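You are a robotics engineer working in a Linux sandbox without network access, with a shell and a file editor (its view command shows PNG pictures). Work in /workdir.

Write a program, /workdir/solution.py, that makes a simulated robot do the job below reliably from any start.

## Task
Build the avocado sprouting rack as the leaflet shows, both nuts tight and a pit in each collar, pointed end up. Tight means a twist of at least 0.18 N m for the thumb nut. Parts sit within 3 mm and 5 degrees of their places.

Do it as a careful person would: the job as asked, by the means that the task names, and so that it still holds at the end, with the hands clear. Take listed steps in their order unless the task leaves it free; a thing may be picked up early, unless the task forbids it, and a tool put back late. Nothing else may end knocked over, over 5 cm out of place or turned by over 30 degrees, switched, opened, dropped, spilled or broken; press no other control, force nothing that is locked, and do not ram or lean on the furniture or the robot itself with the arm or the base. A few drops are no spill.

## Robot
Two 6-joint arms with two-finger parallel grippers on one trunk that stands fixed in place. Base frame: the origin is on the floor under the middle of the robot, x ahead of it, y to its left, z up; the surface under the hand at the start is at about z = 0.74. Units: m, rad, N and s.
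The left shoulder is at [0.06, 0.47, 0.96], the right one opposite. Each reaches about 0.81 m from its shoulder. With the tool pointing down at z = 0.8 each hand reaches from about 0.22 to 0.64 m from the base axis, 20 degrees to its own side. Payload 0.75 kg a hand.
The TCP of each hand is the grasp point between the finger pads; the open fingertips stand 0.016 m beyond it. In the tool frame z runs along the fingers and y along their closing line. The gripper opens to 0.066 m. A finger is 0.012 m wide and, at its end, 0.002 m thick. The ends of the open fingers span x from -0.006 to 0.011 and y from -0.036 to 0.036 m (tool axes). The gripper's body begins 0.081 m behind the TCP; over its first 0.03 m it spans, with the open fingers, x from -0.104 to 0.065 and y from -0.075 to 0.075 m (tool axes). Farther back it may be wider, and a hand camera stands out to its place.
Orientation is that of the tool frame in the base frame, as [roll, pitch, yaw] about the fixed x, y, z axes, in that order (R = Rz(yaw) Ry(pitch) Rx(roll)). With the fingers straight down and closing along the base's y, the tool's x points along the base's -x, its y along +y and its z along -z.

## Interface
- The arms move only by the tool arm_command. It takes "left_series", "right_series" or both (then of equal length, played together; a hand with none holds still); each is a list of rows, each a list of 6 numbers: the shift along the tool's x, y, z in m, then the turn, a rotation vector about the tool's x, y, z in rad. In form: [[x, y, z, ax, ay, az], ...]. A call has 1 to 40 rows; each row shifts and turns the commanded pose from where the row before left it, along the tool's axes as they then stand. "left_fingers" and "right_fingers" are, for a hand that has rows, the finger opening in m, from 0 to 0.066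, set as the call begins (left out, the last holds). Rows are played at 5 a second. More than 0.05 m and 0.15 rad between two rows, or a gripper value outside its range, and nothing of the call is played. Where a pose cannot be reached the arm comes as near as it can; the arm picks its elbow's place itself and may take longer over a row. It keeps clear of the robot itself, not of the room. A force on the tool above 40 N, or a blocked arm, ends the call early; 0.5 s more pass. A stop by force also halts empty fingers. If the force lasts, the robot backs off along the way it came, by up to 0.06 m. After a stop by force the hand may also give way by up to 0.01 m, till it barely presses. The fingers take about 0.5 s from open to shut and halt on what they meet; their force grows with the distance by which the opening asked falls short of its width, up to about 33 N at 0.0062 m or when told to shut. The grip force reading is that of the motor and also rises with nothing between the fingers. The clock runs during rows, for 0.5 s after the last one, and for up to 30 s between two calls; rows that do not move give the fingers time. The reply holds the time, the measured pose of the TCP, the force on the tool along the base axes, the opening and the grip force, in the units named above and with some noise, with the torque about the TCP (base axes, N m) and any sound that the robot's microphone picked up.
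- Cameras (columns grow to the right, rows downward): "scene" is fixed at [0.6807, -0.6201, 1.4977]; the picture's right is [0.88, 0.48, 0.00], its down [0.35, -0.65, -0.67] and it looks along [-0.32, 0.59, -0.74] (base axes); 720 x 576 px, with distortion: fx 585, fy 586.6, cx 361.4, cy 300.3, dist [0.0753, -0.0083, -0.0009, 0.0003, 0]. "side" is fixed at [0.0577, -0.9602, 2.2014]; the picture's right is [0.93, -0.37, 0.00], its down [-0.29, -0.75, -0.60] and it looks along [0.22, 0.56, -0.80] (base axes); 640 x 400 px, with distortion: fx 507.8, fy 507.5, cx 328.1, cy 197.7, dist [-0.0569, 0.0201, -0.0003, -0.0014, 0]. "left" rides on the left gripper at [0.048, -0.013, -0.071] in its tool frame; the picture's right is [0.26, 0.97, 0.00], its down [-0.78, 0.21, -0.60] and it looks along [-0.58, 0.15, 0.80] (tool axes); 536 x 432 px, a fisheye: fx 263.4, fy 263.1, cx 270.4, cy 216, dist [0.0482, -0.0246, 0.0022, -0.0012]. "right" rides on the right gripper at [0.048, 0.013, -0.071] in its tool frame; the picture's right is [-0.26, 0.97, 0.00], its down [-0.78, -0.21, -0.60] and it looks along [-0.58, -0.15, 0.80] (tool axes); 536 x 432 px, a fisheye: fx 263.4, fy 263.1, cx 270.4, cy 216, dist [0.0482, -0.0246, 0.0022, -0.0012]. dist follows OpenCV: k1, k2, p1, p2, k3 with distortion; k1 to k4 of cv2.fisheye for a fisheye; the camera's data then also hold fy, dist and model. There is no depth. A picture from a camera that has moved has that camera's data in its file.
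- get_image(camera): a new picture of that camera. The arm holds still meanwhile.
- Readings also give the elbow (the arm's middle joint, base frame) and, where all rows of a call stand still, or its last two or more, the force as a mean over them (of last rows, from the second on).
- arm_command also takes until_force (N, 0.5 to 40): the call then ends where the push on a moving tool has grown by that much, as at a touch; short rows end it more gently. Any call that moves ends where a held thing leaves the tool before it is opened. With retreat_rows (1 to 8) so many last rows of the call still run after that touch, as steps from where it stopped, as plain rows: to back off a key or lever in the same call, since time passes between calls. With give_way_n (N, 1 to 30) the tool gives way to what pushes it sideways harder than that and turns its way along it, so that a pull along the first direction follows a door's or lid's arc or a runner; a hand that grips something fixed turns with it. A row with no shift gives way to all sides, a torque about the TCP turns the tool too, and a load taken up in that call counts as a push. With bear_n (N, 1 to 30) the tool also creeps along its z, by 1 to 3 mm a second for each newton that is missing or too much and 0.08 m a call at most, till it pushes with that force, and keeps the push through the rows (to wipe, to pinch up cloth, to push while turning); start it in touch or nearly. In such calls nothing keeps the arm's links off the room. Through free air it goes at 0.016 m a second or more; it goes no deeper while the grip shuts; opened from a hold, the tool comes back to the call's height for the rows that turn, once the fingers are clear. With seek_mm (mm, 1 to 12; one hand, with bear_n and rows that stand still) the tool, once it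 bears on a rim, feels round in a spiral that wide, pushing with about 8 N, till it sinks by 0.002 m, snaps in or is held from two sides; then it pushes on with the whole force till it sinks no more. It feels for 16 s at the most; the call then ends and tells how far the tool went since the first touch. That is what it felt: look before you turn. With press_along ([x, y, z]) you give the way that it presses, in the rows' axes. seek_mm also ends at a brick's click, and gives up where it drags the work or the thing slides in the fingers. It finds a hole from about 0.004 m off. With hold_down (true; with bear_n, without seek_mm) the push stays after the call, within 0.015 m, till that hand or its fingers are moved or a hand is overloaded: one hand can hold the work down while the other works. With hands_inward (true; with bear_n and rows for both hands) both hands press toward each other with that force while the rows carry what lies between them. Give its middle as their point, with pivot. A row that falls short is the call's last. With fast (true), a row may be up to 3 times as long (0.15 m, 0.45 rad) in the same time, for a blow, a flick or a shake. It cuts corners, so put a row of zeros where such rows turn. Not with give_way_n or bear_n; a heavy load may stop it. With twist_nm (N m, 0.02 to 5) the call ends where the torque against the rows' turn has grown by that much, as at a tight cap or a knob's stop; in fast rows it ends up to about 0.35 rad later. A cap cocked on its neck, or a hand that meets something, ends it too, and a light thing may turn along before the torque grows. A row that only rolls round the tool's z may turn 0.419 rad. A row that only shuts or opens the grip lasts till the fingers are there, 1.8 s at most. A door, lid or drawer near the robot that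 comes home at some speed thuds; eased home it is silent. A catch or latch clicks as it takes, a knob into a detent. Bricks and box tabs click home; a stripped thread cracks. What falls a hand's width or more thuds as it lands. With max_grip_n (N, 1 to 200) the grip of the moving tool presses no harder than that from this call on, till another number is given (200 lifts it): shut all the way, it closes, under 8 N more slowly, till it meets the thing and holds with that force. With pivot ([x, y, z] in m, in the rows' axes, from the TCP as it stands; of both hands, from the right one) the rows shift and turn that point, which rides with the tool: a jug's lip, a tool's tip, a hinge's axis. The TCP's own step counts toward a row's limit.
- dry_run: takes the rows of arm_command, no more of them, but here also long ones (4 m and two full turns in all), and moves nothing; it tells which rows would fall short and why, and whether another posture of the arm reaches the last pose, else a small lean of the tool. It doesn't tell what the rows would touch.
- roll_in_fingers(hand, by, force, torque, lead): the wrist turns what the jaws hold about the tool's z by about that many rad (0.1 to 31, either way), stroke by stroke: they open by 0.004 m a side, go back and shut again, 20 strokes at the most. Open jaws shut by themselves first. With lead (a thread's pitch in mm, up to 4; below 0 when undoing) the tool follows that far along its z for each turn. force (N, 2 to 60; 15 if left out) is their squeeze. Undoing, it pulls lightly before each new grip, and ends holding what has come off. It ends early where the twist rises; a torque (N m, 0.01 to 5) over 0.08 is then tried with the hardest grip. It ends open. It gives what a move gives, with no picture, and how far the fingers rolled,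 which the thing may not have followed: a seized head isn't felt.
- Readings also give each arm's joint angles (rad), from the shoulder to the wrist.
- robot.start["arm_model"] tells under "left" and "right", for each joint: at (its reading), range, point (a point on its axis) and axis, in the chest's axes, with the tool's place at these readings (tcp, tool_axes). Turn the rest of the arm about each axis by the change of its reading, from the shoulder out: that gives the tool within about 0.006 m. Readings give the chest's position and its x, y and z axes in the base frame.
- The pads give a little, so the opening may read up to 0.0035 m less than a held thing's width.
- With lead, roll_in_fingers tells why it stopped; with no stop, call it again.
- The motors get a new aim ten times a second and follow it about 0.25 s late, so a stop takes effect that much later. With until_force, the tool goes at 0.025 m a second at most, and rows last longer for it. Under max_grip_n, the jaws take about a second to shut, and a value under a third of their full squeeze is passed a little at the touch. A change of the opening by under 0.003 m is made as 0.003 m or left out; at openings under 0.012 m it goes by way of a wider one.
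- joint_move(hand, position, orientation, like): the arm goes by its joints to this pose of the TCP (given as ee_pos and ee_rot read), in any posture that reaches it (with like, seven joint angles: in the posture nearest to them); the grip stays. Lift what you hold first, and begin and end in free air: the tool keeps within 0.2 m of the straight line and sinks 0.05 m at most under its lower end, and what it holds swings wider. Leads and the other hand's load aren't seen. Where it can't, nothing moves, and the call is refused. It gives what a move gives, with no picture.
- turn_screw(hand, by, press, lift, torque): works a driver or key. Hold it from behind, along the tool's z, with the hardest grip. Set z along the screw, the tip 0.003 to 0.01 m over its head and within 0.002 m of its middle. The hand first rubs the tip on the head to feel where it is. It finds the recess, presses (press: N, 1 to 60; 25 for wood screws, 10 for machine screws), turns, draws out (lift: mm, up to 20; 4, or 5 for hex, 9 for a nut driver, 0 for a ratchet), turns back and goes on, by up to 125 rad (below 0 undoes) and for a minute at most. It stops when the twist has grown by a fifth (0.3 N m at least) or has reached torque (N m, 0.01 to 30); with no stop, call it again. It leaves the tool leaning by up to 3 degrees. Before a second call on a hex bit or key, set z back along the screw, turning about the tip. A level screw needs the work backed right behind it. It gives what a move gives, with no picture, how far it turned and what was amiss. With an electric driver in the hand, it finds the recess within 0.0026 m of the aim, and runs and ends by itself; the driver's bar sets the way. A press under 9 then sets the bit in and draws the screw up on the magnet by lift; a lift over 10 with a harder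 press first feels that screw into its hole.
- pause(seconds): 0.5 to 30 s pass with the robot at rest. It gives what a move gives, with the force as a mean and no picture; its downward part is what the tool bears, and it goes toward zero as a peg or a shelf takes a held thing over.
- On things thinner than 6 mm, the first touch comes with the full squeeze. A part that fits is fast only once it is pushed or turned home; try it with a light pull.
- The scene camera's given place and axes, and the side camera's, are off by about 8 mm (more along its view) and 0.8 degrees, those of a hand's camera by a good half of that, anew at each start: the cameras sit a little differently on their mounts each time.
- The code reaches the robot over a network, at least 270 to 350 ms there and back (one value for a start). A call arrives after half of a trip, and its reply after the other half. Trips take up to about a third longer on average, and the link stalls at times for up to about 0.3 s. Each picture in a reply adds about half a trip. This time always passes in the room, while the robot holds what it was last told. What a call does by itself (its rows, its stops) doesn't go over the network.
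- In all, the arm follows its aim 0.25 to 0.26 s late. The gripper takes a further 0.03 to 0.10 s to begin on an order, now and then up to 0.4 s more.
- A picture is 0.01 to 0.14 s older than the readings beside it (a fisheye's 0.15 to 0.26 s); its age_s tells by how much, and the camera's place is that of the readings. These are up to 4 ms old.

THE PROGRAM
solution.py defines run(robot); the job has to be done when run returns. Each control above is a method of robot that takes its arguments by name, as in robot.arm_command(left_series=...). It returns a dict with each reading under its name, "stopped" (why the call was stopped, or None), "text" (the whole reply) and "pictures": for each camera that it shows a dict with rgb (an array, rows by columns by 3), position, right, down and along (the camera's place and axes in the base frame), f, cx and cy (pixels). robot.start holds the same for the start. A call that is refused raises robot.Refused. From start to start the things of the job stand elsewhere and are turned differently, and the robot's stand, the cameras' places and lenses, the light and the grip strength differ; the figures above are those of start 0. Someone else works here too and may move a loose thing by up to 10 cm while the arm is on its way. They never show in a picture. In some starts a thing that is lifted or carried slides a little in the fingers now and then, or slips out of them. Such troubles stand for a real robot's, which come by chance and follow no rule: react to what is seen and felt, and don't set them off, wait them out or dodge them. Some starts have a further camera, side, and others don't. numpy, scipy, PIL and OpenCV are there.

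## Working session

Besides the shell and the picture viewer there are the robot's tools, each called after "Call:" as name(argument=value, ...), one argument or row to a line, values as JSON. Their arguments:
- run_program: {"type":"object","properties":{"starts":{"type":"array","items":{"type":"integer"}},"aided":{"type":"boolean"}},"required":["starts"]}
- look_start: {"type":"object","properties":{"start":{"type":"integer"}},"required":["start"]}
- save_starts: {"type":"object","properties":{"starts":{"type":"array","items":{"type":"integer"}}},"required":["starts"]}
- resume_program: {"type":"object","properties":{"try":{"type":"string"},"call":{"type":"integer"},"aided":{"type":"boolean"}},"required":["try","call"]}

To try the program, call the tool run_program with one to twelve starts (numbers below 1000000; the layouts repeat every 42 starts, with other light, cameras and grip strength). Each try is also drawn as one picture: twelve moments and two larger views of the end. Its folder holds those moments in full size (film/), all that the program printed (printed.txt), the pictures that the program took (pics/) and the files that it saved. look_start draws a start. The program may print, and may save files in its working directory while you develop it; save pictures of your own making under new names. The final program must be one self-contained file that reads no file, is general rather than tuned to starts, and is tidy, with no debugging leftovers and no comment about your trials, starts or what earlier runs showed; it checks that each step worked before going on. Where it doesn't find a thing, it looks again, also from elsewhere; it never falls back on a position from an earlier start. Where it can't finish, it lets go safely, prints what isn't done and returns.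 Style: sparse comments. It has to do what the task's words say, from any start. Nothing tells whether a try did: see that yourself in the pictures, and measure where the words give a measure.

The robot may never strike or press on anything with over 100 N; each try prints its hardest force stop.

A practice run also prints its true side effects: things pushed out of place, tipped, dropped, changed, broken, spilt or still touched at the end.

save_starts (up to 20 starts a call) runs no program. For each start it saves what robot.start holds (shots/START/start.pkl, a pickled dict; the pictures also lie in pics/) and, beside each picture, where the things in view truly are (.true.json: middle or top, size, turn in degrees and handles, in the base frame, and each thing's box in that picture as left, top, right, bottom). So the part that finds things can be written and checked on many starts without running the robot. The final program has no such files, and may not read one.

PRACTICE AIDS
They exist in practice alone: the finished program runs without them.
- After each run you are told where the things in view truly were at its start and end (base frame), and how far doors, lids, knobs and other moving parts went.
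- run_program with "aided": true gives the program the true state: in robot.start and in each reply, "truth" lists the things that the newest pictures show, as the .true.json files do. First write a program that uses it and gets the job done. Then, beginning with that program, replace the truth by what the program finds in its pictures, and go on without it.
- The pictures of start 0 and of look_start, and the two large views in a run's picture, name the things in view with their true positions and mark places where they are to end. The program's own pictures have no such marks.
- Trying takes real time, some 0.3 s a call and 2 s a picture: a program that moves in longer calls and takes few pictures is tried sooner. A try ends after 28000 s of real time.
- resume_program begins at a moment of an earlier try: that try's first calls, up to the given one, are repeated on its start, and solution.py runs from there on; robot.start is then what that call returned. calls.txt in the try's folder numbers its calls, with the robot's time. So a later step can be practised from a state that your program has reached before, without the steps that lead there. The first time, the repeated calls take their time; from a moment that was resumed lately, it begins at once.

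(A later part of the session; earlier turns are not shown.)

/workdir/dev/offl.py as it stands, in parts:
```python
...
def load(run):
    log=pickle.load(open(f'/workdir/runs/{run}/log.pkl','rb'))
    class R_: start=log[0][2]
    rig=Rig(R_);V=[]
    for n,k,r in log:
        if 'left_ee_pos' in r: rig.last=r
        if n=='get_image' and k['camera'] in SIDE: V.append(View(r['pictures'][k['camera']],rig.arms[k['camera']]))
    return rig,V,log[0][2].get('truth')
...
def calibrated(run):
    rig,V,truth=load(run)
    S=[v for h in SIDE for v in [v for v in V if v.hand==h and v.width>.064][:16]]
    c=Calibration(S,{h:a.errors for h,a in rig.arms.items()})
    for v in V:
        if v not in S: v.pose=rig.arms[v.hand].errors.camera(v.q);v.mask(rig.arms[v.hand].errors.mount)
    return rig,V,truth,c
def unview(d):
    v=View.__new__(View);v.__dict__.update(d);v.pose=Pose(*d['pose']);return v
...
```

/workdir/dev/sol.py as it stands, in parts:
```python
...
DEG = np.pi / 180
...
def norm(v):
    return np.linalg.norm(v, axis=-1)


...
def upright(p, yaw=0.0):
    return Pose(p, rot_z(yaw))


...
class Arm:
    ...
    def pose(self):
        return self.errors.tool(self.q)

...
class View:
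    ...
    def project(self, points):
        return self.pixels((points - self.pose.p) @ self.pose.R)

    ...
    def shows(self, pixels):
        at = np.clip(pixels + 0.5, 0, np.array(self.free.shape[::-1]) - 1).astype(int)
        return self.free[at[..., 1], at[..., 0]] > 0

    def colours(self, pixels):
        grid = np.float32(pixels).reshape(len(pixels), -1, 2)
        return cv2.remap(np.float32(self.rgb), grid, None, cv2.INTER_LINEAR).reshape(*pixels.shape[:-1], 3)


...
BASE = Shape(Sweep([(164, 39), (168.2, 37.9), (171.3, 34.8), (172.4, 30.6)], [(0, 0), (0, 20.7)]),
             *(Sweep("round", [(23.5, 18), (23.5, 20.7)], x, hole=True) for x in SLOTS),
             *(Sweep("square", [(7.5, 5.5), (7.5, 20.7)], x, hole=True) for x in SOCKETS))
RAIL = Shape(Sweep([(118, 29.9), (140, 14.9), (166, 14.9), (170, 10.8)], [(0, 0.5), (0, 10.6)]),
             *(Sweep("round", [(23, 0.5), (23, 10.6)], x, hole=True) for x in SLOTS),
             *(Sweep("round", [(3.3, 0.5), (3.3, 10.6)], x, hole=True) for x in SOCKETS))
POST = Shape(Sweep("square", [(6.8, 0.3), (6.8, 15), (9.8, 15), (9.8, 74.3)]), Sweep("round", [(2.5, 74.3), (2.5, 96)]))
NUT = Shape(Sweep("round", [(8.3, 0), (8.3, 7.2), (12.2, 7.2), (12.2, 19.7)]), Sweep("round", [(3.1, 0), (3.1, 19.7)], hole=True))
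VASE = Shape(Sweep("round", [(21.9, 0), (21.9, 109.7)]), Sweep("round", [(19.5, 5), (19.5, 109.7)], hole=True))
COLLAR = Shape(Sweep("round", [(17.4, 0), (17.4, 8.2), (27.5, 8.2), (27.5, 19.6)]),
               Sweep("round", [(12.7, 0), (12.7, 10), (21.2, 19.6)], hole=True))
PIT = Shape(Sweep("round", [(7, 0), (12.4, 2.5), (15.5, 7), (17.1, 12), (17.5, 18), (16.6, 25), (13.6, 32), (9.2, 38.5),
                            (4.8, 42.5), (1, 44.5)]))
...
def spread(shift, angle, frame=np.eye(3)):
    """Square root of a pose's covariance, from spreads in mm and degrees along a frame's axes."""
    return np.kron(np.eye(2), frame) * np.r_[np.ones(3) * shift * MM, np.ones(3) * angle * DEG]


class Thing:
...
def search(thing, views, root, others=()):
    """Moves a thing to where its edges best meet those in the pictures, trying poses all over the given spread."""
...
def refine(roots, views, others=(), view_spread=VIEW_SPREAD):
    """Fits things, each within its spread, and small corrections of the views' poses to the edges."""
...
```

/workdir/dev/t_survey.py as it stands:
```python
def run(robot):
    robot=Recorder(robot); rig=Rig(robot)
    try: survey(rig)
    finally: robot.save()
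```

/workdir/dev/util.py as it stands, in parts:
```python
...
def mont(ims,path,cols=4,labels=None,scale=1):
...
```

```bash
cd /workdir && cat src/f_shapes.py src/f_shapez.py src/g_fit.py
```

```text
# ---------------------------------------------------------------- shapes

class Sweep:
    """A solid or a hole whose section, round, square or a board's, grows by a margin that changes with height."""

    def __init__(self, section, profile, x=0.0, hole=False):
        self.section, self.x, self.hole = section, x * MM, hole
        self.margin, self.z = np.array(profile, float).T * MM
        self.board = None if isinstance(section, str) else np.array(section, float) * MM

    def ring(self):
        if self.board is not None:
            half = np.vstack([self.board[::-1], self.board * [-1, 1]])
            points = np.vstack([half, -half])
            a = unit(np.roll(points, -1, 0) - points)[:, ::-1] * [1, -1]
            b = np.roll(a, 1, 0)
            return points, (a + b) / (1 + (a * b).sum(1))[:, None]
        if self.section == "square":
            return np.zeros((4, 2)), np.array([[1.0, 1], [-1, 1], [-1, -1], [1, -1]])
        a = np.linspace(0, 2 * np.pi, 48, endpoint=False)
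        return np.zeros((48, 2)), np.c_[np.cos(a), np.sin(a)] * 1.001

    def edges(self):
        """Both ends of each edge and the normals of the faces that meet in it."""
        points, outward = self.ring()
        flat = points + outward * self.margin[:, None, None] + [self.x, 0]
        corners = np.dstack([flat, np.broadcast_to(self.z[:, None], flat.shape[:2])])
        onward = np.roll(corners, -1, 1)
        faces = unit(np.cross(onward[:-1] - corners[1:], onward[1:] - corners[:-1])) * (-1 if self.hole else 1)
        cap = np.broadcast_to(UP, faces[:1].shape)
        capped = np.concatenate([-cap, faces, cap])
        rings = np.stack([corners, onward, capped[:-1], capped[1:]], 2)
        seams = np.stack([corners[:-1], corners[1:], faces, np.roll(faces, 1, 1)], 2)
        return np.concatenate([rings, seams]).reshape(-1, 4, 3)

    def distance(self, points):
        x, y, z = abs(points[..., 0] - self.x), abs(points[..., 1]), points[..., 2]
        if self.board is not None:
            side = np.maximum(y - np.interp(x, *self.board.T), x - self.board[-1, 0])
        else:
            side = np.maximum(x, y) if self.section == "square" else np.hypot(x, y)
        side = side - np.interp(z, self.z, self.margin)
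        ends = np.maximum(self.z[0] - z, z - self.z[-1])
        if self.hole:
            return np.maximum(side, ends - MM)
        return np.hypot(np.maximum(side, 0), np.maximum(ends, 0)) + np.minimum(np.maximum(side, ends), 0)


class Shape:
    """A part, standing on z = 0, with points along all its edges."""

    def __init__(self, *sweeps, spacing=2 * MM):
        self.sweeps = sweeps
        edges = np.concatenate([s.edges() for s in sweeps])
        length = norm(edges[:, 1] - edges[:, 0])
        count = np.ceil(length / spacing).astype(int)
        a, b, *normals = np.repeat(edges, count, 0).transpose(1, 0, 2)
        share = np.concatenate([(np.arange(n) + 0.5) / n for n in count])
        self.points, self.tangents, self.normals = a + share[:, None] * (b - a), unit(b - a), np.array(normals)
        self.lengths = np.repeat(length / count, count)
        self.sharp = (self.normals[0] * self.normals[1]).sum(1) < np.cos(35 * DEG)
        self.box = np.array([self.points.min(0), self.points.max(0)])
        self.height = self.box[1, 2]

    def distance(self, points, holes=True):
        d = np.min([s.distance(points) for s in self.sweeps if not s.hole], 0)
        return np.max([d] + [-s.distance(points) for s in self.sweeps if s.hole and holes], 0)

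    def outline(self, eye):
        """Indices of the points on creases that face the eye and on the silhouette."""
        front = np.einsum("kni,ni->kn", self.normals, eye - self.points) > 0
        return np.flatnonzero((front[0] != front[1]) | (self.sharp & front[0]))


def hides(shape, points, eye):
    """Which of the points the shape hides from the eye, all in the shape's frame."""
    rays = unit(eye - points)
    bounds = (shape.box[:, None] - points) / (rays + 1e-12)
    enter = np.maximum(bounds.min(0).max(1), 1.2 * MM)
    leave = np.minimum(bounds.max(0).min(1), norm(eye - points))
    hidden = enter < leave
    steps = enter[hidden, None] + (leave - enter)[hidden, None] * np.linspace(0, 1, 20) ** 1.5
    hidden[hidden] = (shape.distance(points[hidden, None] + steps[..., None] * rays[hidden, None]) < -0.25 * MM).any(1)
    return hidden


SLOTS = np.array([-99, -33, 33, 99])
SOCKETS = np.array([-152, 152])

# In mm, as the cameras see them: chamfers are left out.
BASE = Shape(Sweep([(164, 39), (168.2, 37.9), (171.3, 34.8), (172.4, 30.6)], [(0, 0), (0, 20.7)]),
             *(Sweep("round", [(23.5, 18), (23.5, 20.7)], x, hole=True) for x in SLOTS),
             *(Sweep("square", [(7.5, 5.5), (7.5, 20.7)], x, hole=True) for x in SOCKETS))
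RAIL = Shape(Sweep([(118, 29.9), (140, 14.9), (166, 14.9), (170, 10.8)], [(0, 0.5), (0, 10.6)]),
             *(Sweep("round", [(23, 0.5), (23, 10.6)], x, hole=True) for x in SLOTS),
             *(Sweep("round", [(3.3, 0.5), (3.3, 10.6)], x, hole=True) for x in SOCKETS))
POST = Shape(Sweep("square", [(6.8, 0.3), (6.8, 15), (9.8, 15), (9.8, 74.3)]), Sweep("round", [(2.5, 74.3), (2.5, 96)]))
NUT = Shape(Sweep("round", [(8.3, 0), (8.3, 7.2), (12.2, 7.2), (12.2, 19.7)]), Sweep("round", [(3.1, 0), (3.1, 19.7)], hole=True))
VASE = Shape(Sweep("round", [(21.9, 0), (21.9, 109.7)]), Sweep("round", [(19.5, 5), (19.5, 109.7)], hole=True))
COLLAR = Shape(Sweep("round", [(17.4, 0), (17.4, 8.2), (27.5, 8.2), (27.5, 19.6)]),
               Sweep("round", [(12.7, 0), (12.7, 10), (21.2, 19.6)], hole=True))
PIT = Shape(Sweep("round", [(7, 0), (12.4, 2.5), (15.5, 7), (17.1, 12), (17.5, 18), (16.6, 25), (13.6, 32), (9.2, 38.5),
                            (4.8, 42.5), (1, 44.5)]))


# ---------------------------------------------------------------- fitting shapes to pictures

DICE = np.random.default_rng(0).normal(size=(1500, 6)) * np.linspace(0, 1.3, 1500)[:, None]
VIEW_SPREAD = np.array([0.5 * MM] * 3 + [0.12 * DEG] * 3)


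def spread(shift, angle, frame=np.eye(3)):
    """Square root of a pose's covariance, from spreads in mm and degrees along a frame's axes."""
    return np.kron(np.eye(2), frame) * np.r_[np.ones(3) * shift * MM, np.ones(3) * angle * DEG]


class Thing:
    def __init__(self, name, shape, pose):
        self.name, self.shape, self.pose = name, shape, pose
        self.support = self.seen = 0.0

    def hides(self, points, eye):
        return hides(self.shape, self.pose.inv @ points, self.pose.inv @ eye)

    def outline(self, view, others=(), most=260):
        """Points and tangents, in its own frame, of the edges that a view should show."""
        shape, eye = self.shape, self.pose.inv @ view.pose.p
        at = shape.outline(eye)
        at = at[view.shows(view.project(self.pose @ shape.points[at]))]
        rays = eye - shape.points[at]
        pixels = view.focal[0] * shape.lengths[at] * norm(np.cross(shape.tangents[at], rays)) / norm(rays) ** 2
        at = at[np.diff(np.cumsum(pixels) // max(2.5, pixels.sum() / most), prepend=0) > 0]
        for thing in [self] + [t for t in others if t is not self]:
            at = at[~thing.hides(self.pose @ shape.points[at], view.pose.p)]
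        return shape.points[at], shape.tangents[at]

    def edges(self, view, outline, reach):
        return Edges(view, self.pose @ outline[0], outline[1] @ self.pose.R.T, reach)

    def outlines(self, views, others):
        found = [(view, self.outline(view, others)) for view in views]
        return [(view, outline) for view, outline in found if len(outline[0]) >= 6]


def search(thing, views, root, others=()):
    """Moves a thing to where its edges best meet those in the pictures, trying poses all over the given spread."""
    start = thing.pose
    for scale in (1, 0.5, 0.22, 0.1):
        trials = scale * DICE @ root.T
        score = -0.5 * (np.linalg.solve(root, (trials + thing.pose.minus(start)).T) ** 2).sum(0)
        for view, outline in thing.outlines(views, others):
            outline = [o[::1 + len(o) // 130] for o in outline]
            shifts = thing.edges(view, outline, 1).by_pose(thing.pose.p) @ trials.T
            size = np.percentile(abs(shifts[:, -100:]), 70)
            reach = int(min(3 * size + 3, 60))
            contrast = thing.edges(view, outline, reach).contrast
            merit = cv2.GaussianBlur(contrast ** 2 / (contrast ** 2 + 0.12 ** 2), (0, 1), max(0.6, size / 7))
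            merit = np.pad(merit - merit.mean(1, keepdims=True), ((0, 0), (1, 1)))
            at = np.clip(shifts + reach + 2.5, 0, 2 * reach + 4).astype(int)
            score += 0.7 * np.take_along_axis(merit, at, 1).sum(0)
        thing.pose = thing.pose.plus(trials[score.argmax()])


def refine(roots, views, others=(), view_spread=VIEW_SPREAD):
    """Fits things, each within its spread, and small corrections of the views' poses to the edges."""
    bodies = list(roots) + list(views)
    before = [b.pose for b in bodies]
    prior = block_diag(*[np.linalg.inv(r @ r.T) for r in roots.values()], *[np.diag(view_spread ** -2.0)] * len(views))
    for reach in (6, 4, 3, 3, 3):
        if reach != 4:
            outlines = {thing: thing.outlines(views, others) for thing in roots}
        normal, gradient = prior.copy(), prior @ np.concatenate([b.pose.minus(p) for b, p in zip(bodies, before)])
        for i, thing in enumerate(roots):
            thing.support = thing.seen = 0
            for view, outline in outlines[thing]:
                edges = thing.edges(view, outline, reach)
                offset, strength = edges.nearest()
                J = np.hstack([edges.by_pose(thing.pose.p), -edges.by_pose(view.pose.p)])
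                weight = 0.3 * strength / (0.4 ** 2 + (1.5 * offset / reach) ** 2) / (1 + (offset / reach) ** 2 * 4)
                at = np.r_[6 * i + np.arange(6), 6 * bodies.index(view) + np.arange(6)]
                normal[np.ix_(at, at)] += J.T * weight @ J
                gradient[at] -= J.T @ (weight * offset)
                thing.support += (strength * np.exp(-offset ** 2)).sum()
                thing.seen += len(offset)
            thing.support /= max(thing.seen, 1)
        for body, step in zip(bodies, np.linalg.solve(normal, -gradient).reshape(-1, 6)):
            body.pose = body.pose.plus(step)
```

```bash
cd /workdir && cat dev/build.py dev/rec.py dev/t_common.py dev/offl.py dev/util.py
```

```text
"""build.py [devfile]: concatenates src/*.py into solution.py (plus a dev tail)"""
import glob,sys
s=''.join(open(f).read() for f in sorted(glob.glob('/workdir/src/*.py'))).rstrip()+'\n'
open('/workdir/dev/sol.py','w').write(s)
for f in sys.argv[1:]: s+='\n\n'+open(f).read()
open('/workdir/solution.py','w').write(s)
import pickle
np.set_printoptions(precision=4,suppress=True,linewidth=160)
class Recorder:
    def __init__(s,robot):
        s._r=robot; s.start=robot.start; s.Refused=robot.Refused; s.log=[('start',{},robot.start)]
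    def __getattr__(s,n):
        def f(**k):
            r=getattr(s._r,n)(**k); s.log.append((n,k,r))
            if r.get('stopped'): print('   [stopped]',len(s.log)-1,n,r['stopped'])
            return r
        return f
    def save(s): pickle.dump(s.log,open('log.pkl','wb'))
SURVEY=[(.33,.17,1.0,0,0),(.33,.36,.98,0,0),(.40,.42,.97,50,15),(.52,.36,.98,-40,10),(.52,.25,.97,10,30),(.40,.22,.96,90,0),(.42,.10,.96,120,5),
 (.45,.02,.95,50,35),(.36,.0,.95,10,20),(.34,.08,.95,-45,0),(.30,.2,.95,-90,0),(.30,.30,.95,-20,25),(.30,.28,1.05,40,-20),(.45,.33,.95,150,0),(.40,.15,.94,70,40),(.34,.33,1.0,30,0)]
OUT=open('out.txt','w')
def say(*a): print(*a,file=OUT,flush=True)
def park(a): a.move(tool_pose([.3,-.38*SIDE[a.hand],1.02],0),.03)
def look(a): return View(a.rig.picture(a.hand),a)
def survey(rig):
    for a in rig.arms.values(): a.move(tool_pose([*a.pose.p[:2],max(1.02,a.pose.p[2])],0));park(a)
    V=[]
    for h,a in rig.arms.items():
        s=SIDE[h]
        for x,y,z,hd,t in SURVEY:
            a.move(tool_pose([x,-s*y,z],s*hd*DEG,t*DEG),.03);V.append(look(a))
        park(a)
    Calibration(V,{h:a.errors for h,a in rig.arms.items()})
    return V
def tip(p,hd,t=0):
    T=tool_pose(p,hd*DEG,t*DEG);return T.shifted(-T.R@TIP)
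def st(a,msg=''):
    r=a.rig.last;say(msg,'#%d'%(len(a.rig.robot.log)-1),'tip',(a.pose@TIP*1e3).round(1),'F',a.reading('contact_force'),'T',a.reading('torque'),'w',a.width,a.reading('grip_force'),'lead',(a.lead*1e3).round(0),[l for l in r['text'].split('\n') if 'sound' in l or 'heard' in l])
from sol import *
import pickle,time,sys
from util import mont,dots
np.set_printoptions(precision=2,suppress=True,linewidth=180)
def load(run):
    log=pickle.load(open(f'/workdir/runs/{run}/log.pkl','rb'))
    class R_: start=log[0][2]
    rig=Rig(R_);V=[]
    for n,k,r in log:
        if 'left_ee_pos' in r: rig.last=r
        if n=='get_image' and k['camera'] in SIDE: V.append(View(r['pictures'][k['camera']],rig.arms[k['camera']]))
    return rig,V,log[0][2].get('truth')
def crude_masks(V):
    for h in SIDE:
        W=[v for v in V if v.hand==h and v.width>.064]
        m=(np.percentile([v.rgb.max(2) for v in W[:16]],85,axis=0)>60).astype(np.uint8)
        for v in W: v.free=cv2.erode(m,np.ones((5,5),np.uint8))
def calibrated(run):
    rig,V,truth=load(run)
    S=[v for h in SIDE for v in [v for v in V if v.hand==h and v.width>.064][:16]]
    c=Calibration(S,{h:a.errors for h,a in rig.arms.items()})
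    for v in V:
        if v not in S: v.pose=rig.arms[v.hand].errors.camera(v.q);v.mask(rig.arms[v.hand].errors.mount)
    return rig,V,truth,c
def unview(d):
    v=View.__new__(View);v.__dict__.update(d);v.pose=Pose(*d['pose']);return v
def overlay(v,things,others=None,zoom=None,size=400,gamma=.6,pad=12,centre=None):
    """crop round the first thing (or centre), outlines drawn"""
    others=things if others is None else others
    t=things[0];uv=v.project(t.pose@t.shape.points[::7]) if centre is None else v.project(centre[0]+centre[1]*np.r_[np.eye(3),-np.eye(3)])
    lo=np.maximum(uv.min(0)-pad,0);hi=np.minimum(uv.max(0)+pad,[536,432]);c=(lo+hi)/2;s=zoom or size/max((hi-lo).max(),20)
    A=np.float32([[s,0,size/2-s*c[0]],[0,s,size/2-s*c[1]]])
    im=cv2.warpAffine((255*(v.rgb/255)**gamma).astype(np.uint8),A,(size,size),flags=cv2.INTER_CUBIC)
    for t in things:
        o=t.outline(v,others)
        if len(o[0])==0: continue
        e=t.edges(v,o,3);off,st=e.nearest()
        for p,g in zip((e.at-c)*s+size/2,st*np.exp(-off**2)): cv2.circle(im,(int(round(p[0])),int(round(p[1]))),1,(0,255,0) if g>.4 else (255,0,60),-1)
    return im
import pickle,numpy as np,cv2
def pics(run,cams=('left','right')):
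    log=pickle.load(open(f'/workdir/runs/{run}/log.pkl','rb'))
    out=[]
    for n,k,r in log:
        if 'left_ee_pos' in r: last=r
        if n=='get_image' and k['camera'] in cams: out.append((k['camera'],r['pictures'][k['camera']],{**last,**r}))
    return out
def mont(ims,path,cols=4,labels=None,scale=1):
    ims=[cv2.resize(np.ascontiguousarray(i),None,fx=scale,fy=scale,interpolation=cv2.INTER_CUBIC if scale>1 else cv2.INTER_AREA) for i in ims]
    h=max(i.shape[0] for i in ims);w=max(i.shape[1] for i in ims)
    rows=-(-len(ims)//cols);M=np.zeros((rows*h,cols*w,3),np.uint8)
    for k,i in enumerate(ims):
        if i.ndim==2:i=np.dstack([i]*3)
        if labels is not None: cv2.putText(i,str(labels[k]),(4,18),0,.6,(255,255,0),2)
        M[k//cols*h:k//cols*h+i.shape[0],k%cols*w:k%cols*w+i.shape[1]]=i
    cv2.imwrite(path,M[...,::-1])
from scipy.spatial.transform import Rotation as Rot
np.set_printoptions(precision=4,suppress=True,linewidth=160)
def rv(v): return Rot.from_rotvec(v).as_matrix()
def logR(R): return Rot.from_matrix(R).as_rotvec()
def camRp(p):
    R=np.array([p['right'],p['down'],p['along']]).T
    return Rot.from_matrix(R).as_matrix(),np.array(p['position'])
def projc(p,Xc):
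    if p['model']=='fisheye':
        r=np.hypot(Xc[...,0],Xc[...,1])+1e-12;t=np.arctan2(r,Xc[...,2]);k=p['dist']
        td=t*(1+k[0]*t**2+k[1]*t**4+k[2]*t**6+k[3]*t**8)
        return np.stack([p['cx']+p['f']*td*Xc[...,0]/r,p['cy']+p['fy']*td*Xc[...,1]/r],-1)
    x=Xc[...,0]/Xc[...,2];y=Xc[...,1]/Xc[...,2]
    k1,k2,p1,p2,k3=p['dist'];r2=x*x+y*y;a=1+k1*r2+k2*r2*r2+k3*r2**3
    return np.stack([p['cx']+p['f']*(x*a+2*p1*x*y+p2*(r2+2*x*x)),p['cy']+p['fy']*(y*a+p1*(r2+2*y*y)+2*p2*x*y)],-1)
def proj(p,X,Rp=None):
    R,t=Rp or camRp(p)
    return projc(p,(np.asarray(X)-t)@R)
def rays(p,uv):
    uv=np.asarray(uv,float);x=(uv[...,0]-p['cx'])/p['f'];y=(uv[...,1]-p['cy'])/p['fy'];td=np.hypot(x,y)+1e-12;t=td.copy();k=p['dist']
    for i in range(8): t=td/(1+k[0]*t**2+k[1]*t**4+k[2]*t**6+k[3]*t**8)
    return np.stack([np.sin(t)*x/td,np.sin(t)*y/td,np.cos(t)],-1)
def dots(im,uv,col=(0,255,0),s=1):
    for u,v in np.asarray(uv).reshape(-1,2):
        a,b=int(round((u+.5)*s-.5)),int(round((v+.5)*s-.5))
        if 0<=a<im.shape[1] and 0<=b<im.shape[0]: im[b,a]=col
def outline(t):
    c=np.array(t['centre']);sx,sy,sz=t['size'];a=np.radians(t['yaw'])
    if 'base' in t['name'] or 'rail' in t['name'] or 'post' in t['name']:
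        l=np.linspace(-.5,.5,200);P=np.concatenate([np.stack([l*sx,0*l+s*sy,0*l+sz/2],1) for s in(-.5,.5)]+[np.stack([0*l+s*sx,l*sy,0*l+sz/2],1) for s in(-.5,.5)])
    else:
        l=np.linspace(0,6.283,150);P=np.stack([np.cos(l)*sx/2,np.sin(l)*sx/2,0*l+(0 if 'pit' in t['name'][-3:] else sz/2)],1)
    return P@rv([0,0,a]).T+c
def ortho(v,pose,xr,yr,res=.00025,gain=1,grid=.01):
    """rectified view of plane z=0 of pose; columns = x, rows = -y"""
    xs=np.arange(xr[0],xr[1],res);ys=np.arange(yr[1],yr[0],-res)
    X,Y=np.meshgrid(xs,ys);P=pose@np.stack([X,Y,0*X],-1)
    uv=v.project(P).astype(np.float32)
    im=cv2.remap(v.rgb,uv[...,0],uv[...,1],cv2.INTER_CUBIC)
    im=np.clip(im*float(gain),0,255).astype(np.uint8)
    if grid:
        for x in np.arange(np.ceil(xr[0]/grid),xr[1]/grid):
            for y in np.arange(np.ceil(yr[0]/grid),yr[1]/grid):
                a,b=int(round((x*grid-xr[0])/res)),int(round((yr[1]-y*grid)/res))
                if a<im.shape[1] and b<im.shape[0]: im[b:b+2,a:a+2]=(255,0,0) if x==0 or y==0 else (0,255,0)
    return im
```

```bash
cd /workdir && ls start0/pics shots/0 shots/0/pics; cat shots/0/pics/*scene.true.json | head -c 5000; cat dev/t_show.py
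```

```text
shots/0:
pics
start.pkl

shots/0/pics:
000_left.json
000_left.png
000_left.true.json
000_right.json
000_right.png
000_right.true.json
000_scene.json
000_scene.png
000_scene.true.json
000_side.json
000_side.png
000_side.true.json

start0/pics:
000_left.json
000_left.png
000_right.json
000_right.png
000_scene.json
000_scene.png
000_side.json
000_side.png
{"time_s": 0.0, "things": [{"name": "slate rack base", "centre": [0.409, -0.024, 0.751], "size": [0.345, 0.078, 0.022], "yaw": -93.0, "tilt": 0, "foot_top_z": [0.74, 0.762], "box": [300, 249, 442, 406]}, {"name": "walnut rail", "centre": [0.563, -0.025, 0.746], "size": [0.34, 0.06, 0.012], "yaw": -79.0, "tilt": 0, "foot_top_z": [0.74, 0.752], "box": [428, 281, 494, 455]}, {"name": "rack post", "centre": [0.403, -0.293, 0.797], "size": [0.02, 0.02, 0.097], "yaw": -87.0, "tilt": 0, "foot_top_z": [0.749, 0.846], "box": [271, 407, 295, 449]}, {"name": "rack post", "centre": [0.408, -0.373, 0.797], "size": [0.02, 0.02, 0.097], "yaw": -87.0, "tilt": 0, "foot_top_z": [0.749, 0.846], "box": [236, 459, 264, 502]}, {"name": "glass vase", "centre": [0.483, -0.286, 0.799], "size": [0.044, 0.044, 0.11], "yaw": 3.0, "tilt": 0, "foot_top_z": [0.744, 0.854], "box": [319, 412, 355, 485]}, {"name": "yellow pit collar", "centre": [0.503, 0.206, 0.754], "size": [0.056, 0.056, 0.02], "yaw": 115.0, "tilt": 0, "foot_top_z": [0.744, 0.764], "box": [463, 242, 495, 266]}, {"name": "avocado pit", "centre": [0.358, 0.332, 0.766], "size": [0.036, 0.036, 0.045], "yaw": -5.0, "tilt": 0, "foot_top_z": [0.744, 0.789], "box": [426, 180, 444, 202]}, {"name": "glass vase", "centre": [0.488, -0.371, 0.799], "size": [0.044, 0.044, 0.11], "yaw": 3.0, "tilt": 0, "foot_top_z": [0.744, 0.854], "box": [283, 469, 325, 545]}, {"name": "blue pit collar",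 "centre": [0.34, 0.249, 0.754], "size": [0.056, 0.056, 0.02], "yaw": -5.0, "tilt": 0, "foot_top_z": [0.744, 0.764], "box": [395, 202, 424, 224]}, {"name": "avocado pit", "centre": [0.433, 0.326, 0.766], "size": [0.036, 0.036, 0.045], "yaw": -5.0, "tilt": 0, "foot_top_z": [0.744, 0.789], "box": [459, 193, 477, 215]}, {"name": "glass vase", "centre": [0.552, -0.271, 0.799], "size": [0.044, 0.044, 0.11], "yaw": -86.0, "tilt": 0, "foot_top_z": [0.744, 0.854], "box": [372, 426, 412, 499]}, {"name": "white pit collar", "centre": [0.585, 0.226, 0.754], "size": [0.056, 0.056, 0.02], "yaw": -5.0, "tilt": 0, "foot_top_z": [0.744, 0.764], "box": [510, 250, 543, 275]}, {"name": "avocado pit", "centre": [0.508, 0.319, 0.766], "size": [0.036, 0.036, 0.045], "yaw": -5.0, "tilt": 0, "foot_top_z": [0.744, 0.789], "box": [493, 207, 513, 229]}, {"name": "glass vase", "centre": [0.573, -0.366, 0.799], "size": [0.044, 0.044, 0.11], "yaw": 3.0, "tilt": 0, "foot_top_z": [0.744, 0.854], "box": [351, 500, 391, 576]}, {"name": "red pit collar", "centre": [0.422, 0.241, 0.754], "size": [0.056, 0.056, 0.02], "yaw": -5.0, "tilt": 0, "foot_top_z": [0.744, 0.764], "box": [431, 217, 461, 240]}, {"name": "avocado pit", "centre": [0.582, 0.312, 0.766], "size": [0.036, 0.036, 0.045], "yaw": -5.0, "tilt": 0, "foot_top_z": [0.744, 0.789], "box": [529, 220, 550, 243]}]}def run(robot):
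    robot=Recorder(robot); rig=Rig(robot);shots={}
    try:
        V=survey(rig);r,l=rig.arms['right'],rig.arms['left']
        for name,a,p,hd,w,drop in (('post',r,(.399,-.296,.808),3,.04,.03),('nut',r,(.332,-.302,.753),3,.04,0),('vase',r,(.479,-.293,.835),3,OPEN,.04),('collar',l,(.422,.234,.757),85,OPEN,0),('pit',l,(.361,.326,.761),0,.056,0)):
            o=rig.arms[OTHER[a.hand]];s=SIDE[a.hand];G=tip(p,hd);up=lambda T,z:Pose([*T.p[:2],z],T.R)
            a.move(up(G,.98),fingers=w);a.move(G.shifted([0,0,.05]));a.settle(G.shifted([0,0,.05]));shots[name+'_pre']=look(a)
            a.move(G,.01);a.settle(G,1e-3,3);st(a,name+' at');shots[name+'_at']=look(a)
            a.fingers(0,6,max_grip_n=15);st(a,'shut');shots[name+'_shut']=look(a)
            for dz in (.005,.01,.02,.04): a.move(G.shifted([0,0,dz]),.005);st(a,'lift')
            a.move(up(G,.99));shots[name+'_held']=look(a)
            c=np.array([.33,-.04*s,.92])
            o.move(tool_pose(c+[0,.12*s,.048-drop],-90*s*DEG,85*DEG),.03)
            for k,h2 in enumerate((0,90*s)):
                a.move(tip(c,h2));shots[name+'_side%d'%k]=(look(o),a.pose);st(a,'shown')
            park(o)
            a.move(up(G,.99));a.move(G.shifted([0,0,.03]));a.settle(G.shifted([0,0,.03]),.5e-3);a.move(G,.005);st(a,'down')
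            a.fingers(w);a.move(up(G,.98));park(a)
    finally: robot.save();pickle.dump({k:(vars(v[0])|{'pose':(v[0].pose.p,v[0].pose.R)},(v[1].p,v[1].R)) if type(v)is tuple else (vars(v)|{'pose':(v.pose.p,v.pose.R)},None) for k,v in shots.items()},open('shots.pkl','wb'))
```

View /workdir/start0/pics/000_scene.png

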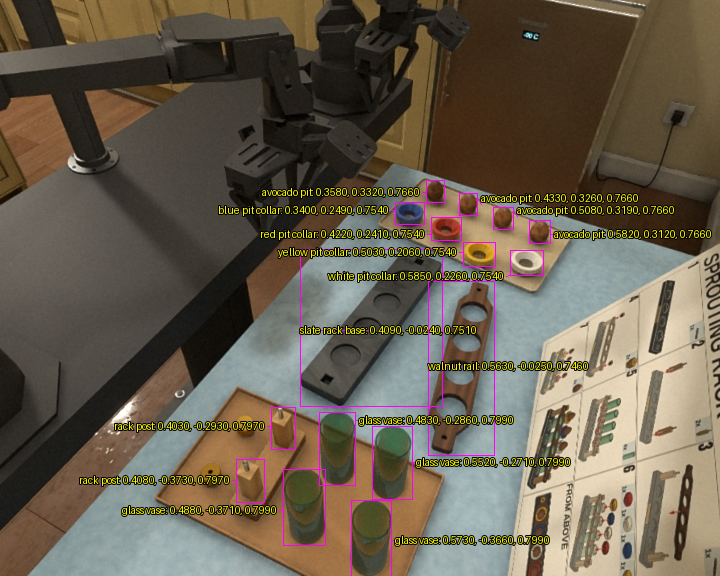

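```bash
cd /workdir && python3 dev/build.py dev/rec.py dev/t_common.py dev/t_survey.py && mkdir -p cache tmp && cat > dev/cache.py <<'EOF'
from offl import *
RUNS={0:'008_start0',1:'005_start1',5:'005_start5',8:'005_start8',15:'005_start15',19:'011_start19',13:'011_start13',12:'011_start12',2:'011_start2',17:'011_start17'}
def pack(v): return {k:x for k,x in vars(v).items() if k in('rgb','focal','middle','dist','hand','width','q','free')}|{'pose':(v.pose.p,v.pose.R)}
def get(s):
    d=pickle.load(open(f'/workdir/cache/{s}.pkl','rb'));d['V']=[unview(v) for v in d['V']];return d
if __name__=='__main__':
    for s,run in RUNS.items():
        t=time.time();rig,V,truth,c=calibrated(run)
        truth=pickle.load(open(f'/workdir/runs/{run}/log.pkl','rb'))[0][2].get('truth')
        pickle.dump(dict(V=[pack(v) for v in c.views],points=c.points,loose=c.loose,truth=truth,x={h:a.errors.x for h,a in rig.arms.items()}),open(f'/workdir/cache/{s}.pkl','wb'))
        print(s,len(c.views),len(c.points),np.median(c.error)*1e3,len(truth or []),round(time.time()-t,1),[np.round(a.errors.x[:6]/DEG,1) for a in rig.arms.values()])
EOF
cd dev && python3 cache.py
```

```text
0 32 571 0.6350286094326959 16 4.1 [array([-0.5, -0.1,  0.4, -1.2,  2.3,  0.4]), array([-0.5,  0.3, -0.7, -0.8,  0.2, -1.8])]
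1 32 470 0.6268503248575681 16 3.9 [array([ 1.8,  0.3,  0.2, -5.9,  0.5,  1. ]), array([-0.7,  0. ,  0.1,  1.8, -0.3, -0.8])]
5 32 562 0.6470437254786613 16 4.1 [array([-0.1,  0.5, -0.5,  1.4, -1.3,  4.2]), array([ 0.3,  0.1,  0.3,  0.6,  0.2, -0.2])]
8 32 378 0.7248465039441369 16 4.0 [array([0. , 0. , 0.2, 1. , 0.1, 0.3]), array([ 0.7, -0.2,  0.3, -0.9,  1.6, -0.6])]
15 32 445 0.6611448639172172 16 4.4 [array([-1.6, -0.3, -0. ,  2.2,  2.1, -1.3]), array([-0.9, -0. , -0.3, -0.1, -1.6, -1.2])]
19 32 522 0.612650119619749 16 4.3 [array([ 0.5, -0.3,  0.1, -0.4, -2.5, -0.2]), array([ 1.3, -0.4, -0.2, -2.5,  0.4,  2.4])]
13 32 390 0.6251046751716317 16 3.9 [array([-0.8, -0.1,  0.1,  2.7, -1.6,  1.2]), array([-0.2, -0.1,  0.1,  0.6, -1.5, -1. ])]
12 32 479 0.6476963302776428 16 3.8 [array([ 0.2, -0.5, -0.2, -0.3,  0.5, -0.8]), array([-0.6, -0.3, -0.2,  2. ,  1.4, -2. ])]
2 32 581 0.6670062791662009 16 4.4 [array([ 1.6,  0.5, -0.3, -3. , -2.4, -3.2]), array([-0.7,  0.4, -0.4,  3.4, -0.4,  0.5])]
17 32 466 0.7295373509011193 16 4.1 [array([-1.5, -0.4, -0. ,  4.9, -1.1, -0.6]), array([ 0.9, -0.5,  0. , -1.2,  1.2, -2. ])]
```

```bash
cd /workdir/dev && cat > m1.py <<'EOF'
from cache import *
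def mosaic(V,z,res=.002,xr=(.2,.8),yr=(-.56,.56)):
    X,Y=np.meshgrid(np.arange(xr[1],xr[0],-res),np.arange(yr[1],yr[0],-res),indexing='ij');P=np.dstack([X,Y,0*X+z]);S=[]
    for v in V:
        uv=v.project(P);c=v.colours(uv);d=P-v.pose.p
        c[~v.shows(uv)|(norm(d[...,:2])>1.3*abs(d[...,2]))]=np.nan;S.append(c)
    return np.nan_to_num(np.nanmedian(S,0)).astype(np.uint8)
import warnings;warnings.simplefilter('ignore')
if __name__=='__main__':
    mont([mosaic(get(s)['V'],.757) for s in RUNS],'../tmp/a.png',3,list(RUNS))
EOF
python3 m1.py
```

```text
(no output)
```

View /workdir/tmp/a.png

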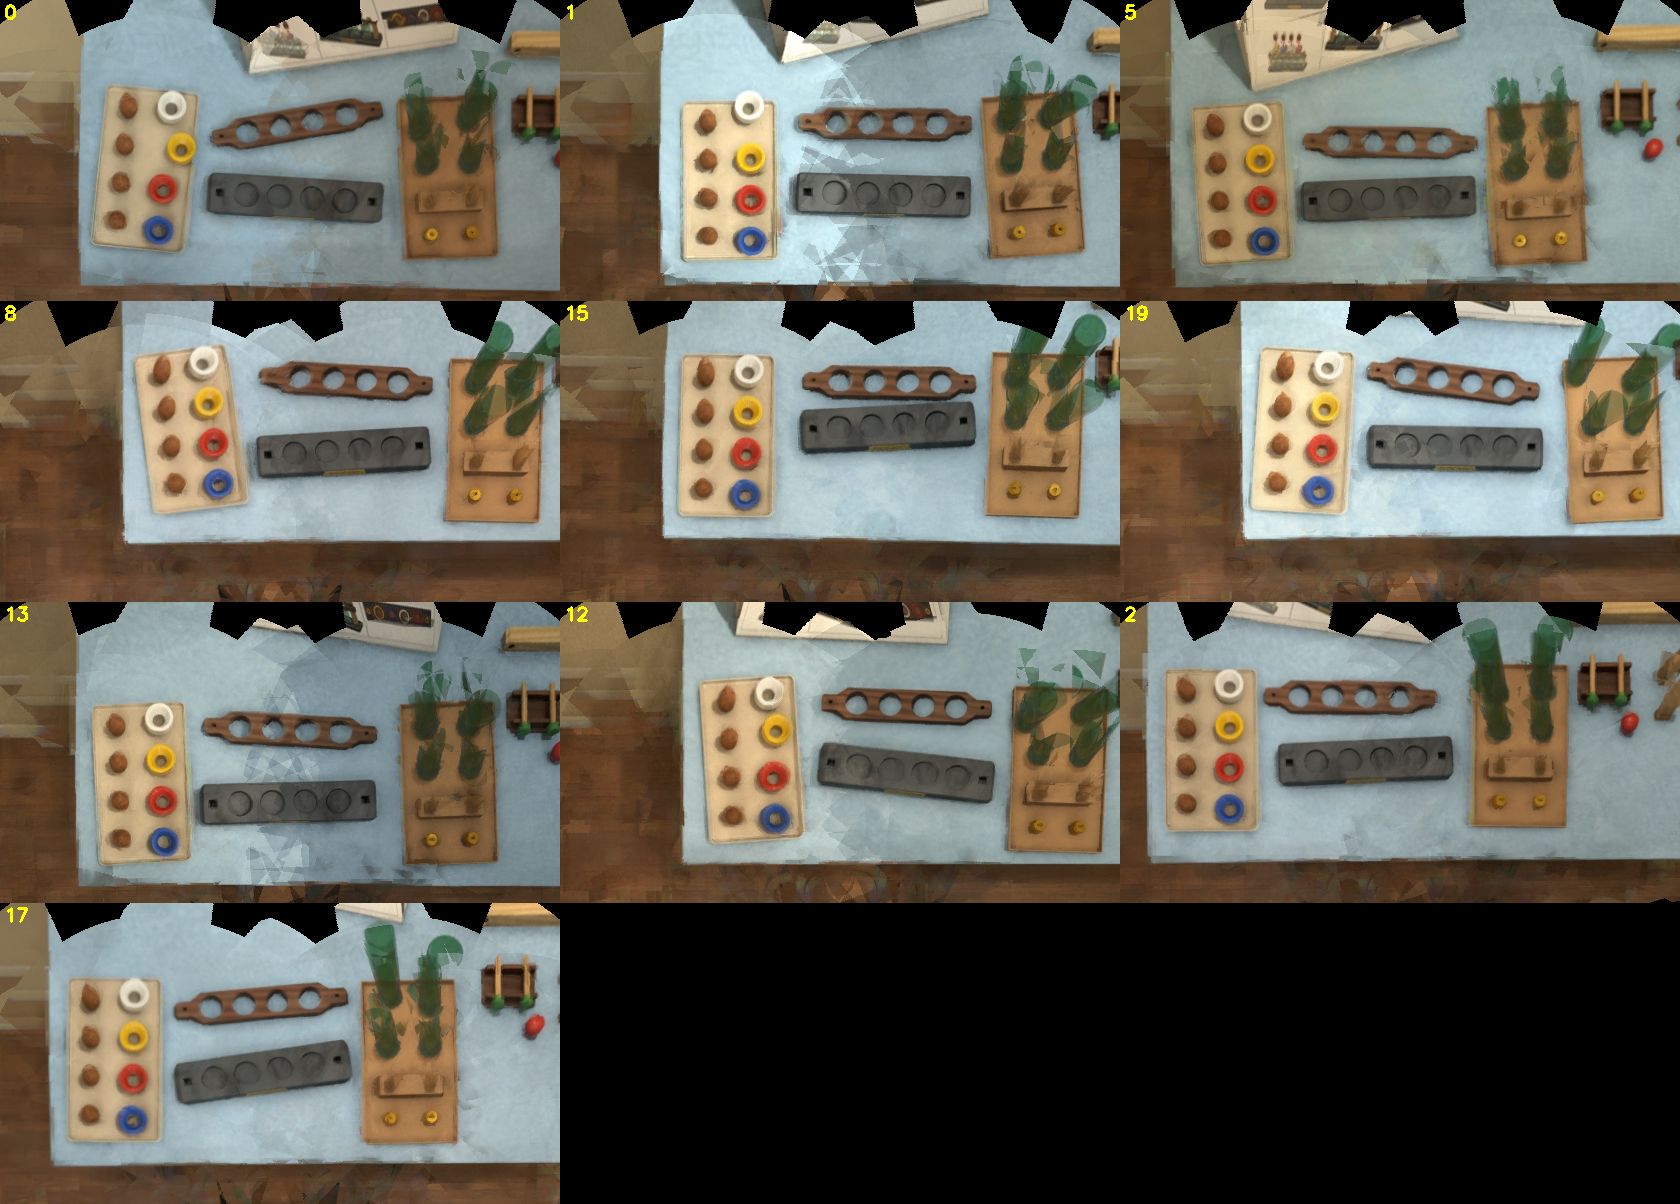

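```bash
cd /workdir/dev && cat > label.py <<'EOF'
from m1 import *
KIND={'slate':('base',BASE),'walnut':('rail',RAIL),'rack':('post',POST),'glass':('vase',VASE),'avocado':('pit',PIT),**{c:(c,COLLAR) for c in('red','blue','yellow','white')}}
def near(V,p,n=10):
    ok=[v for v in V if v.shows(v.project(p[None]))[0]]
    return sorted(ok,key=lambda v:norm(v.pose.p-p))[:n]
out={}
for s in RUNS:
    d=get(s);V=d['V'];T=[]
    for t in d['truth']:
        n,sh=KIND[t['name'].split()[0]]
        T.append(Thing(n,sh,upright([*t['centre'][:2],t['foot_top_z'][0]],t['yaw']*DEG)))
    for t in [t for t in T if t.name=='post']: T.append(Thing('nut',NUT,upright([*(t.pose@[0,-.07,0])[:2],.744])))
    line=[]
    for t in T:
        W=near(V,t.pose@[0,0,t.shape.height/2]);p0=t.pose
        R=spread([7,7,2],[.5,.5,3]);search(t,W,R,T);refine({t:spread([3,3,2],[1,1,2])},W,T)
        line.append(f'{t.name}:{t.support:.2f} z{t.pose.p[2]*1e3:.1f}')
    print(s,' '.join(line))
    out[s]=[(t.name,t.pose.p,t.pose.R) for t in T]
pickle.dump(out,open('../cache/labels.pkl','wb'))
EOF
python3 label.py
```

```text
0 base:0.71 z740.5 rail:0.89 z740.3 post:0.59 z748.3 post:0.56 z748.0 vase:0.66 z744.0 yellow:0.72 z744.2 pit:0.94 z744.9 vase:0.67 z743.9 blue:0.76 z744.2 pit:0.91 z744.7 vase:0.67 z743.9 white:0.73 z744.5 pit:0.93 z744.6 vase:0.68 z743.4 red:0.75 z744.3 pit:0.91 z744.6 nut:0.72 z741.9 nut:0.68 z741.3
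1 base:0.66 z740.3 rail:0.90 z740.1 post:0.62 z747.9 post:0.67 z747.6 vase:0.68 z743.1 yellow:0.72 z743.0 pit:0.85 z742.8 vase:0.71 z743.2 blue:0.79 z743.8 pit:0.85 z743.7 vase:0.73 z743.2 white:0.61 z744.0 pit:0.86 z743.5 vase:0.67 z743.0 red:0.77 z743.1 pit:0.86 z743.4 nut:0.76 z741.8 nut:0.72 z741.6
5 base:0.67 z738.7 rail:0.87 z737.9 post:0.61 z747.6 post:0.60 z747.2 vase:0.64 z743.0 yellow:0.73 z740.9 pit:0.89 z741.9 vase:0.64 z742.5 blue:0.75 z742.2 pit:0.89 z741.7 vase:0.67 z741.8 white:0.78 z741.0 pit:0.90 z741.7 vase:0.68 z741.7 red:0.77 z742.3 pit:0.91 z741.7 nut:0.72 z741.0 nut:0.70 z741.0
8 base:0.66 z738.4 rail:0.90 z737.9 post:0.66 z747.6 post:0.64 z748.0 vase:0.67 z743.4 yellow:0.71 z740.8 pit:0.88 z741.8 vase:0.68 z743.4 blue:0.74 z741.7 pit:0.92 z741.4 vase:0.73 z742.8 white:0.74 z740.6 pit:0.91 z741.1 vase:0.70 z742.7 red:0.72 z741.2 pit:0.91 z740.9 nut:0.70 z742.1 nut:0.72 z742.2
15 base:0.67 z741.1 rail:0.92 z741.1 post:0.70 z749.4 post:0.68 z749.7 vase:0.70 z745.0 yellow:0.75 z744.6 pit:0.90 z745.6 vase:0.69 z745.5 blue:0.76 z744.6 pit:0.90 z744.7 vase:0.75 z744.7 white:0.78 z744.4 pit:0.90 z744.4 vase:0.71 z744.5 red:0.74 z744.1 pit:0.90 z743.9 nut:0.74 z744.6 nut:0.72 z743.7
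19 base:0.64 z741.4 rail:0.92 z741.8 post:0.64 z749.8 post:0.66 z749.7 vase:0.68 z745.7 yellow:0.75 z745.8 pit:0.91 z745.4 vase:0.68 z744.9 blue:0.75 z745.3 pit:0.88 z745.9 vase:0.70 z744.8 white:0.71 z745.8 pit:0.90 z745.8 vase:0.67 z744.9 red:0.76 z745.3 pit:0.90 z745.8 nut:0.73 z743.2 nut:0.69 z742.9
13 base:0.72 z740.4 rail:0.91 z740.0 post:0.65 z748.9 post:0.62 z748.7 vase:0.70 z744.2 yellow:0.77 z743.0 pit:0.89 z743.8 vase:0.72 z744.3 blue:0.78 z743.3 pit:0.90 z743.8 vase:0.74 z744.1 white:0.77 z743.2 pit:0.93 z743.9 vase:0.72 z744.0 red:0.78 z743.7 pit:0.93 z743.5 nut:0.75 z743.0 nut:0.74 z742.5
12 base:0.67 z744.6 rail:0.91 z746.1 post:0.66 z753.3 post:0.69 z753.5 vase:0.69 z749.3 yellow:0.75 z748.4 pit:0.89 z747.1 vase:0.69 z749.5 blue:0.76 z746.9 pit:0.91 z747.7 vase:0.71 z749.9 white:0.75 z748.9 pit:0.93 z748.0 vase:0.68 z749.7 red:0.75 z747.8 pit:0.92 z748.5 nut:0.73 z746.5 nut:0.71 z746.3
2 base:0.66 z740.5 rail:0.91 z740.7 post:0.65 z748.9 post:0.64 z748.4 vase:0.67 z744.3 yellow:0.73 z743.4 pit:0.91 z743.5 vase:0.67 z743.9 blue:0.75 z743.5 pit:0.90 z743.7 vase:0.71 z744.0 white:0.76 z743.5 pit:0.93 z743.7 vase:0.72 z743.7 red:0.72 z743.6 pit:0.92 z743.8 nut:0.72 z742.5 nut:0.73 z742.3
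17 base:0.66 z741.8 rail:0.87 z741.7 post:0.61 z750.2 post:0.63 z749.8 vase:0.66 z745.8 yellow:0.65 z745.5 pit:0.87 z744.6 vase:0.68 z745.9 blue:0.72 z744.1 pit:0.88 z744.7 vase:0.70 z746.5 white:0.64 z746.3 pit:0.88 z745.5 vase:0.71 z746.1 red:0.68 z744.1 pit:0.86 z745.6 nut:0.72 z744.3 nut:0.70 z743.7
```

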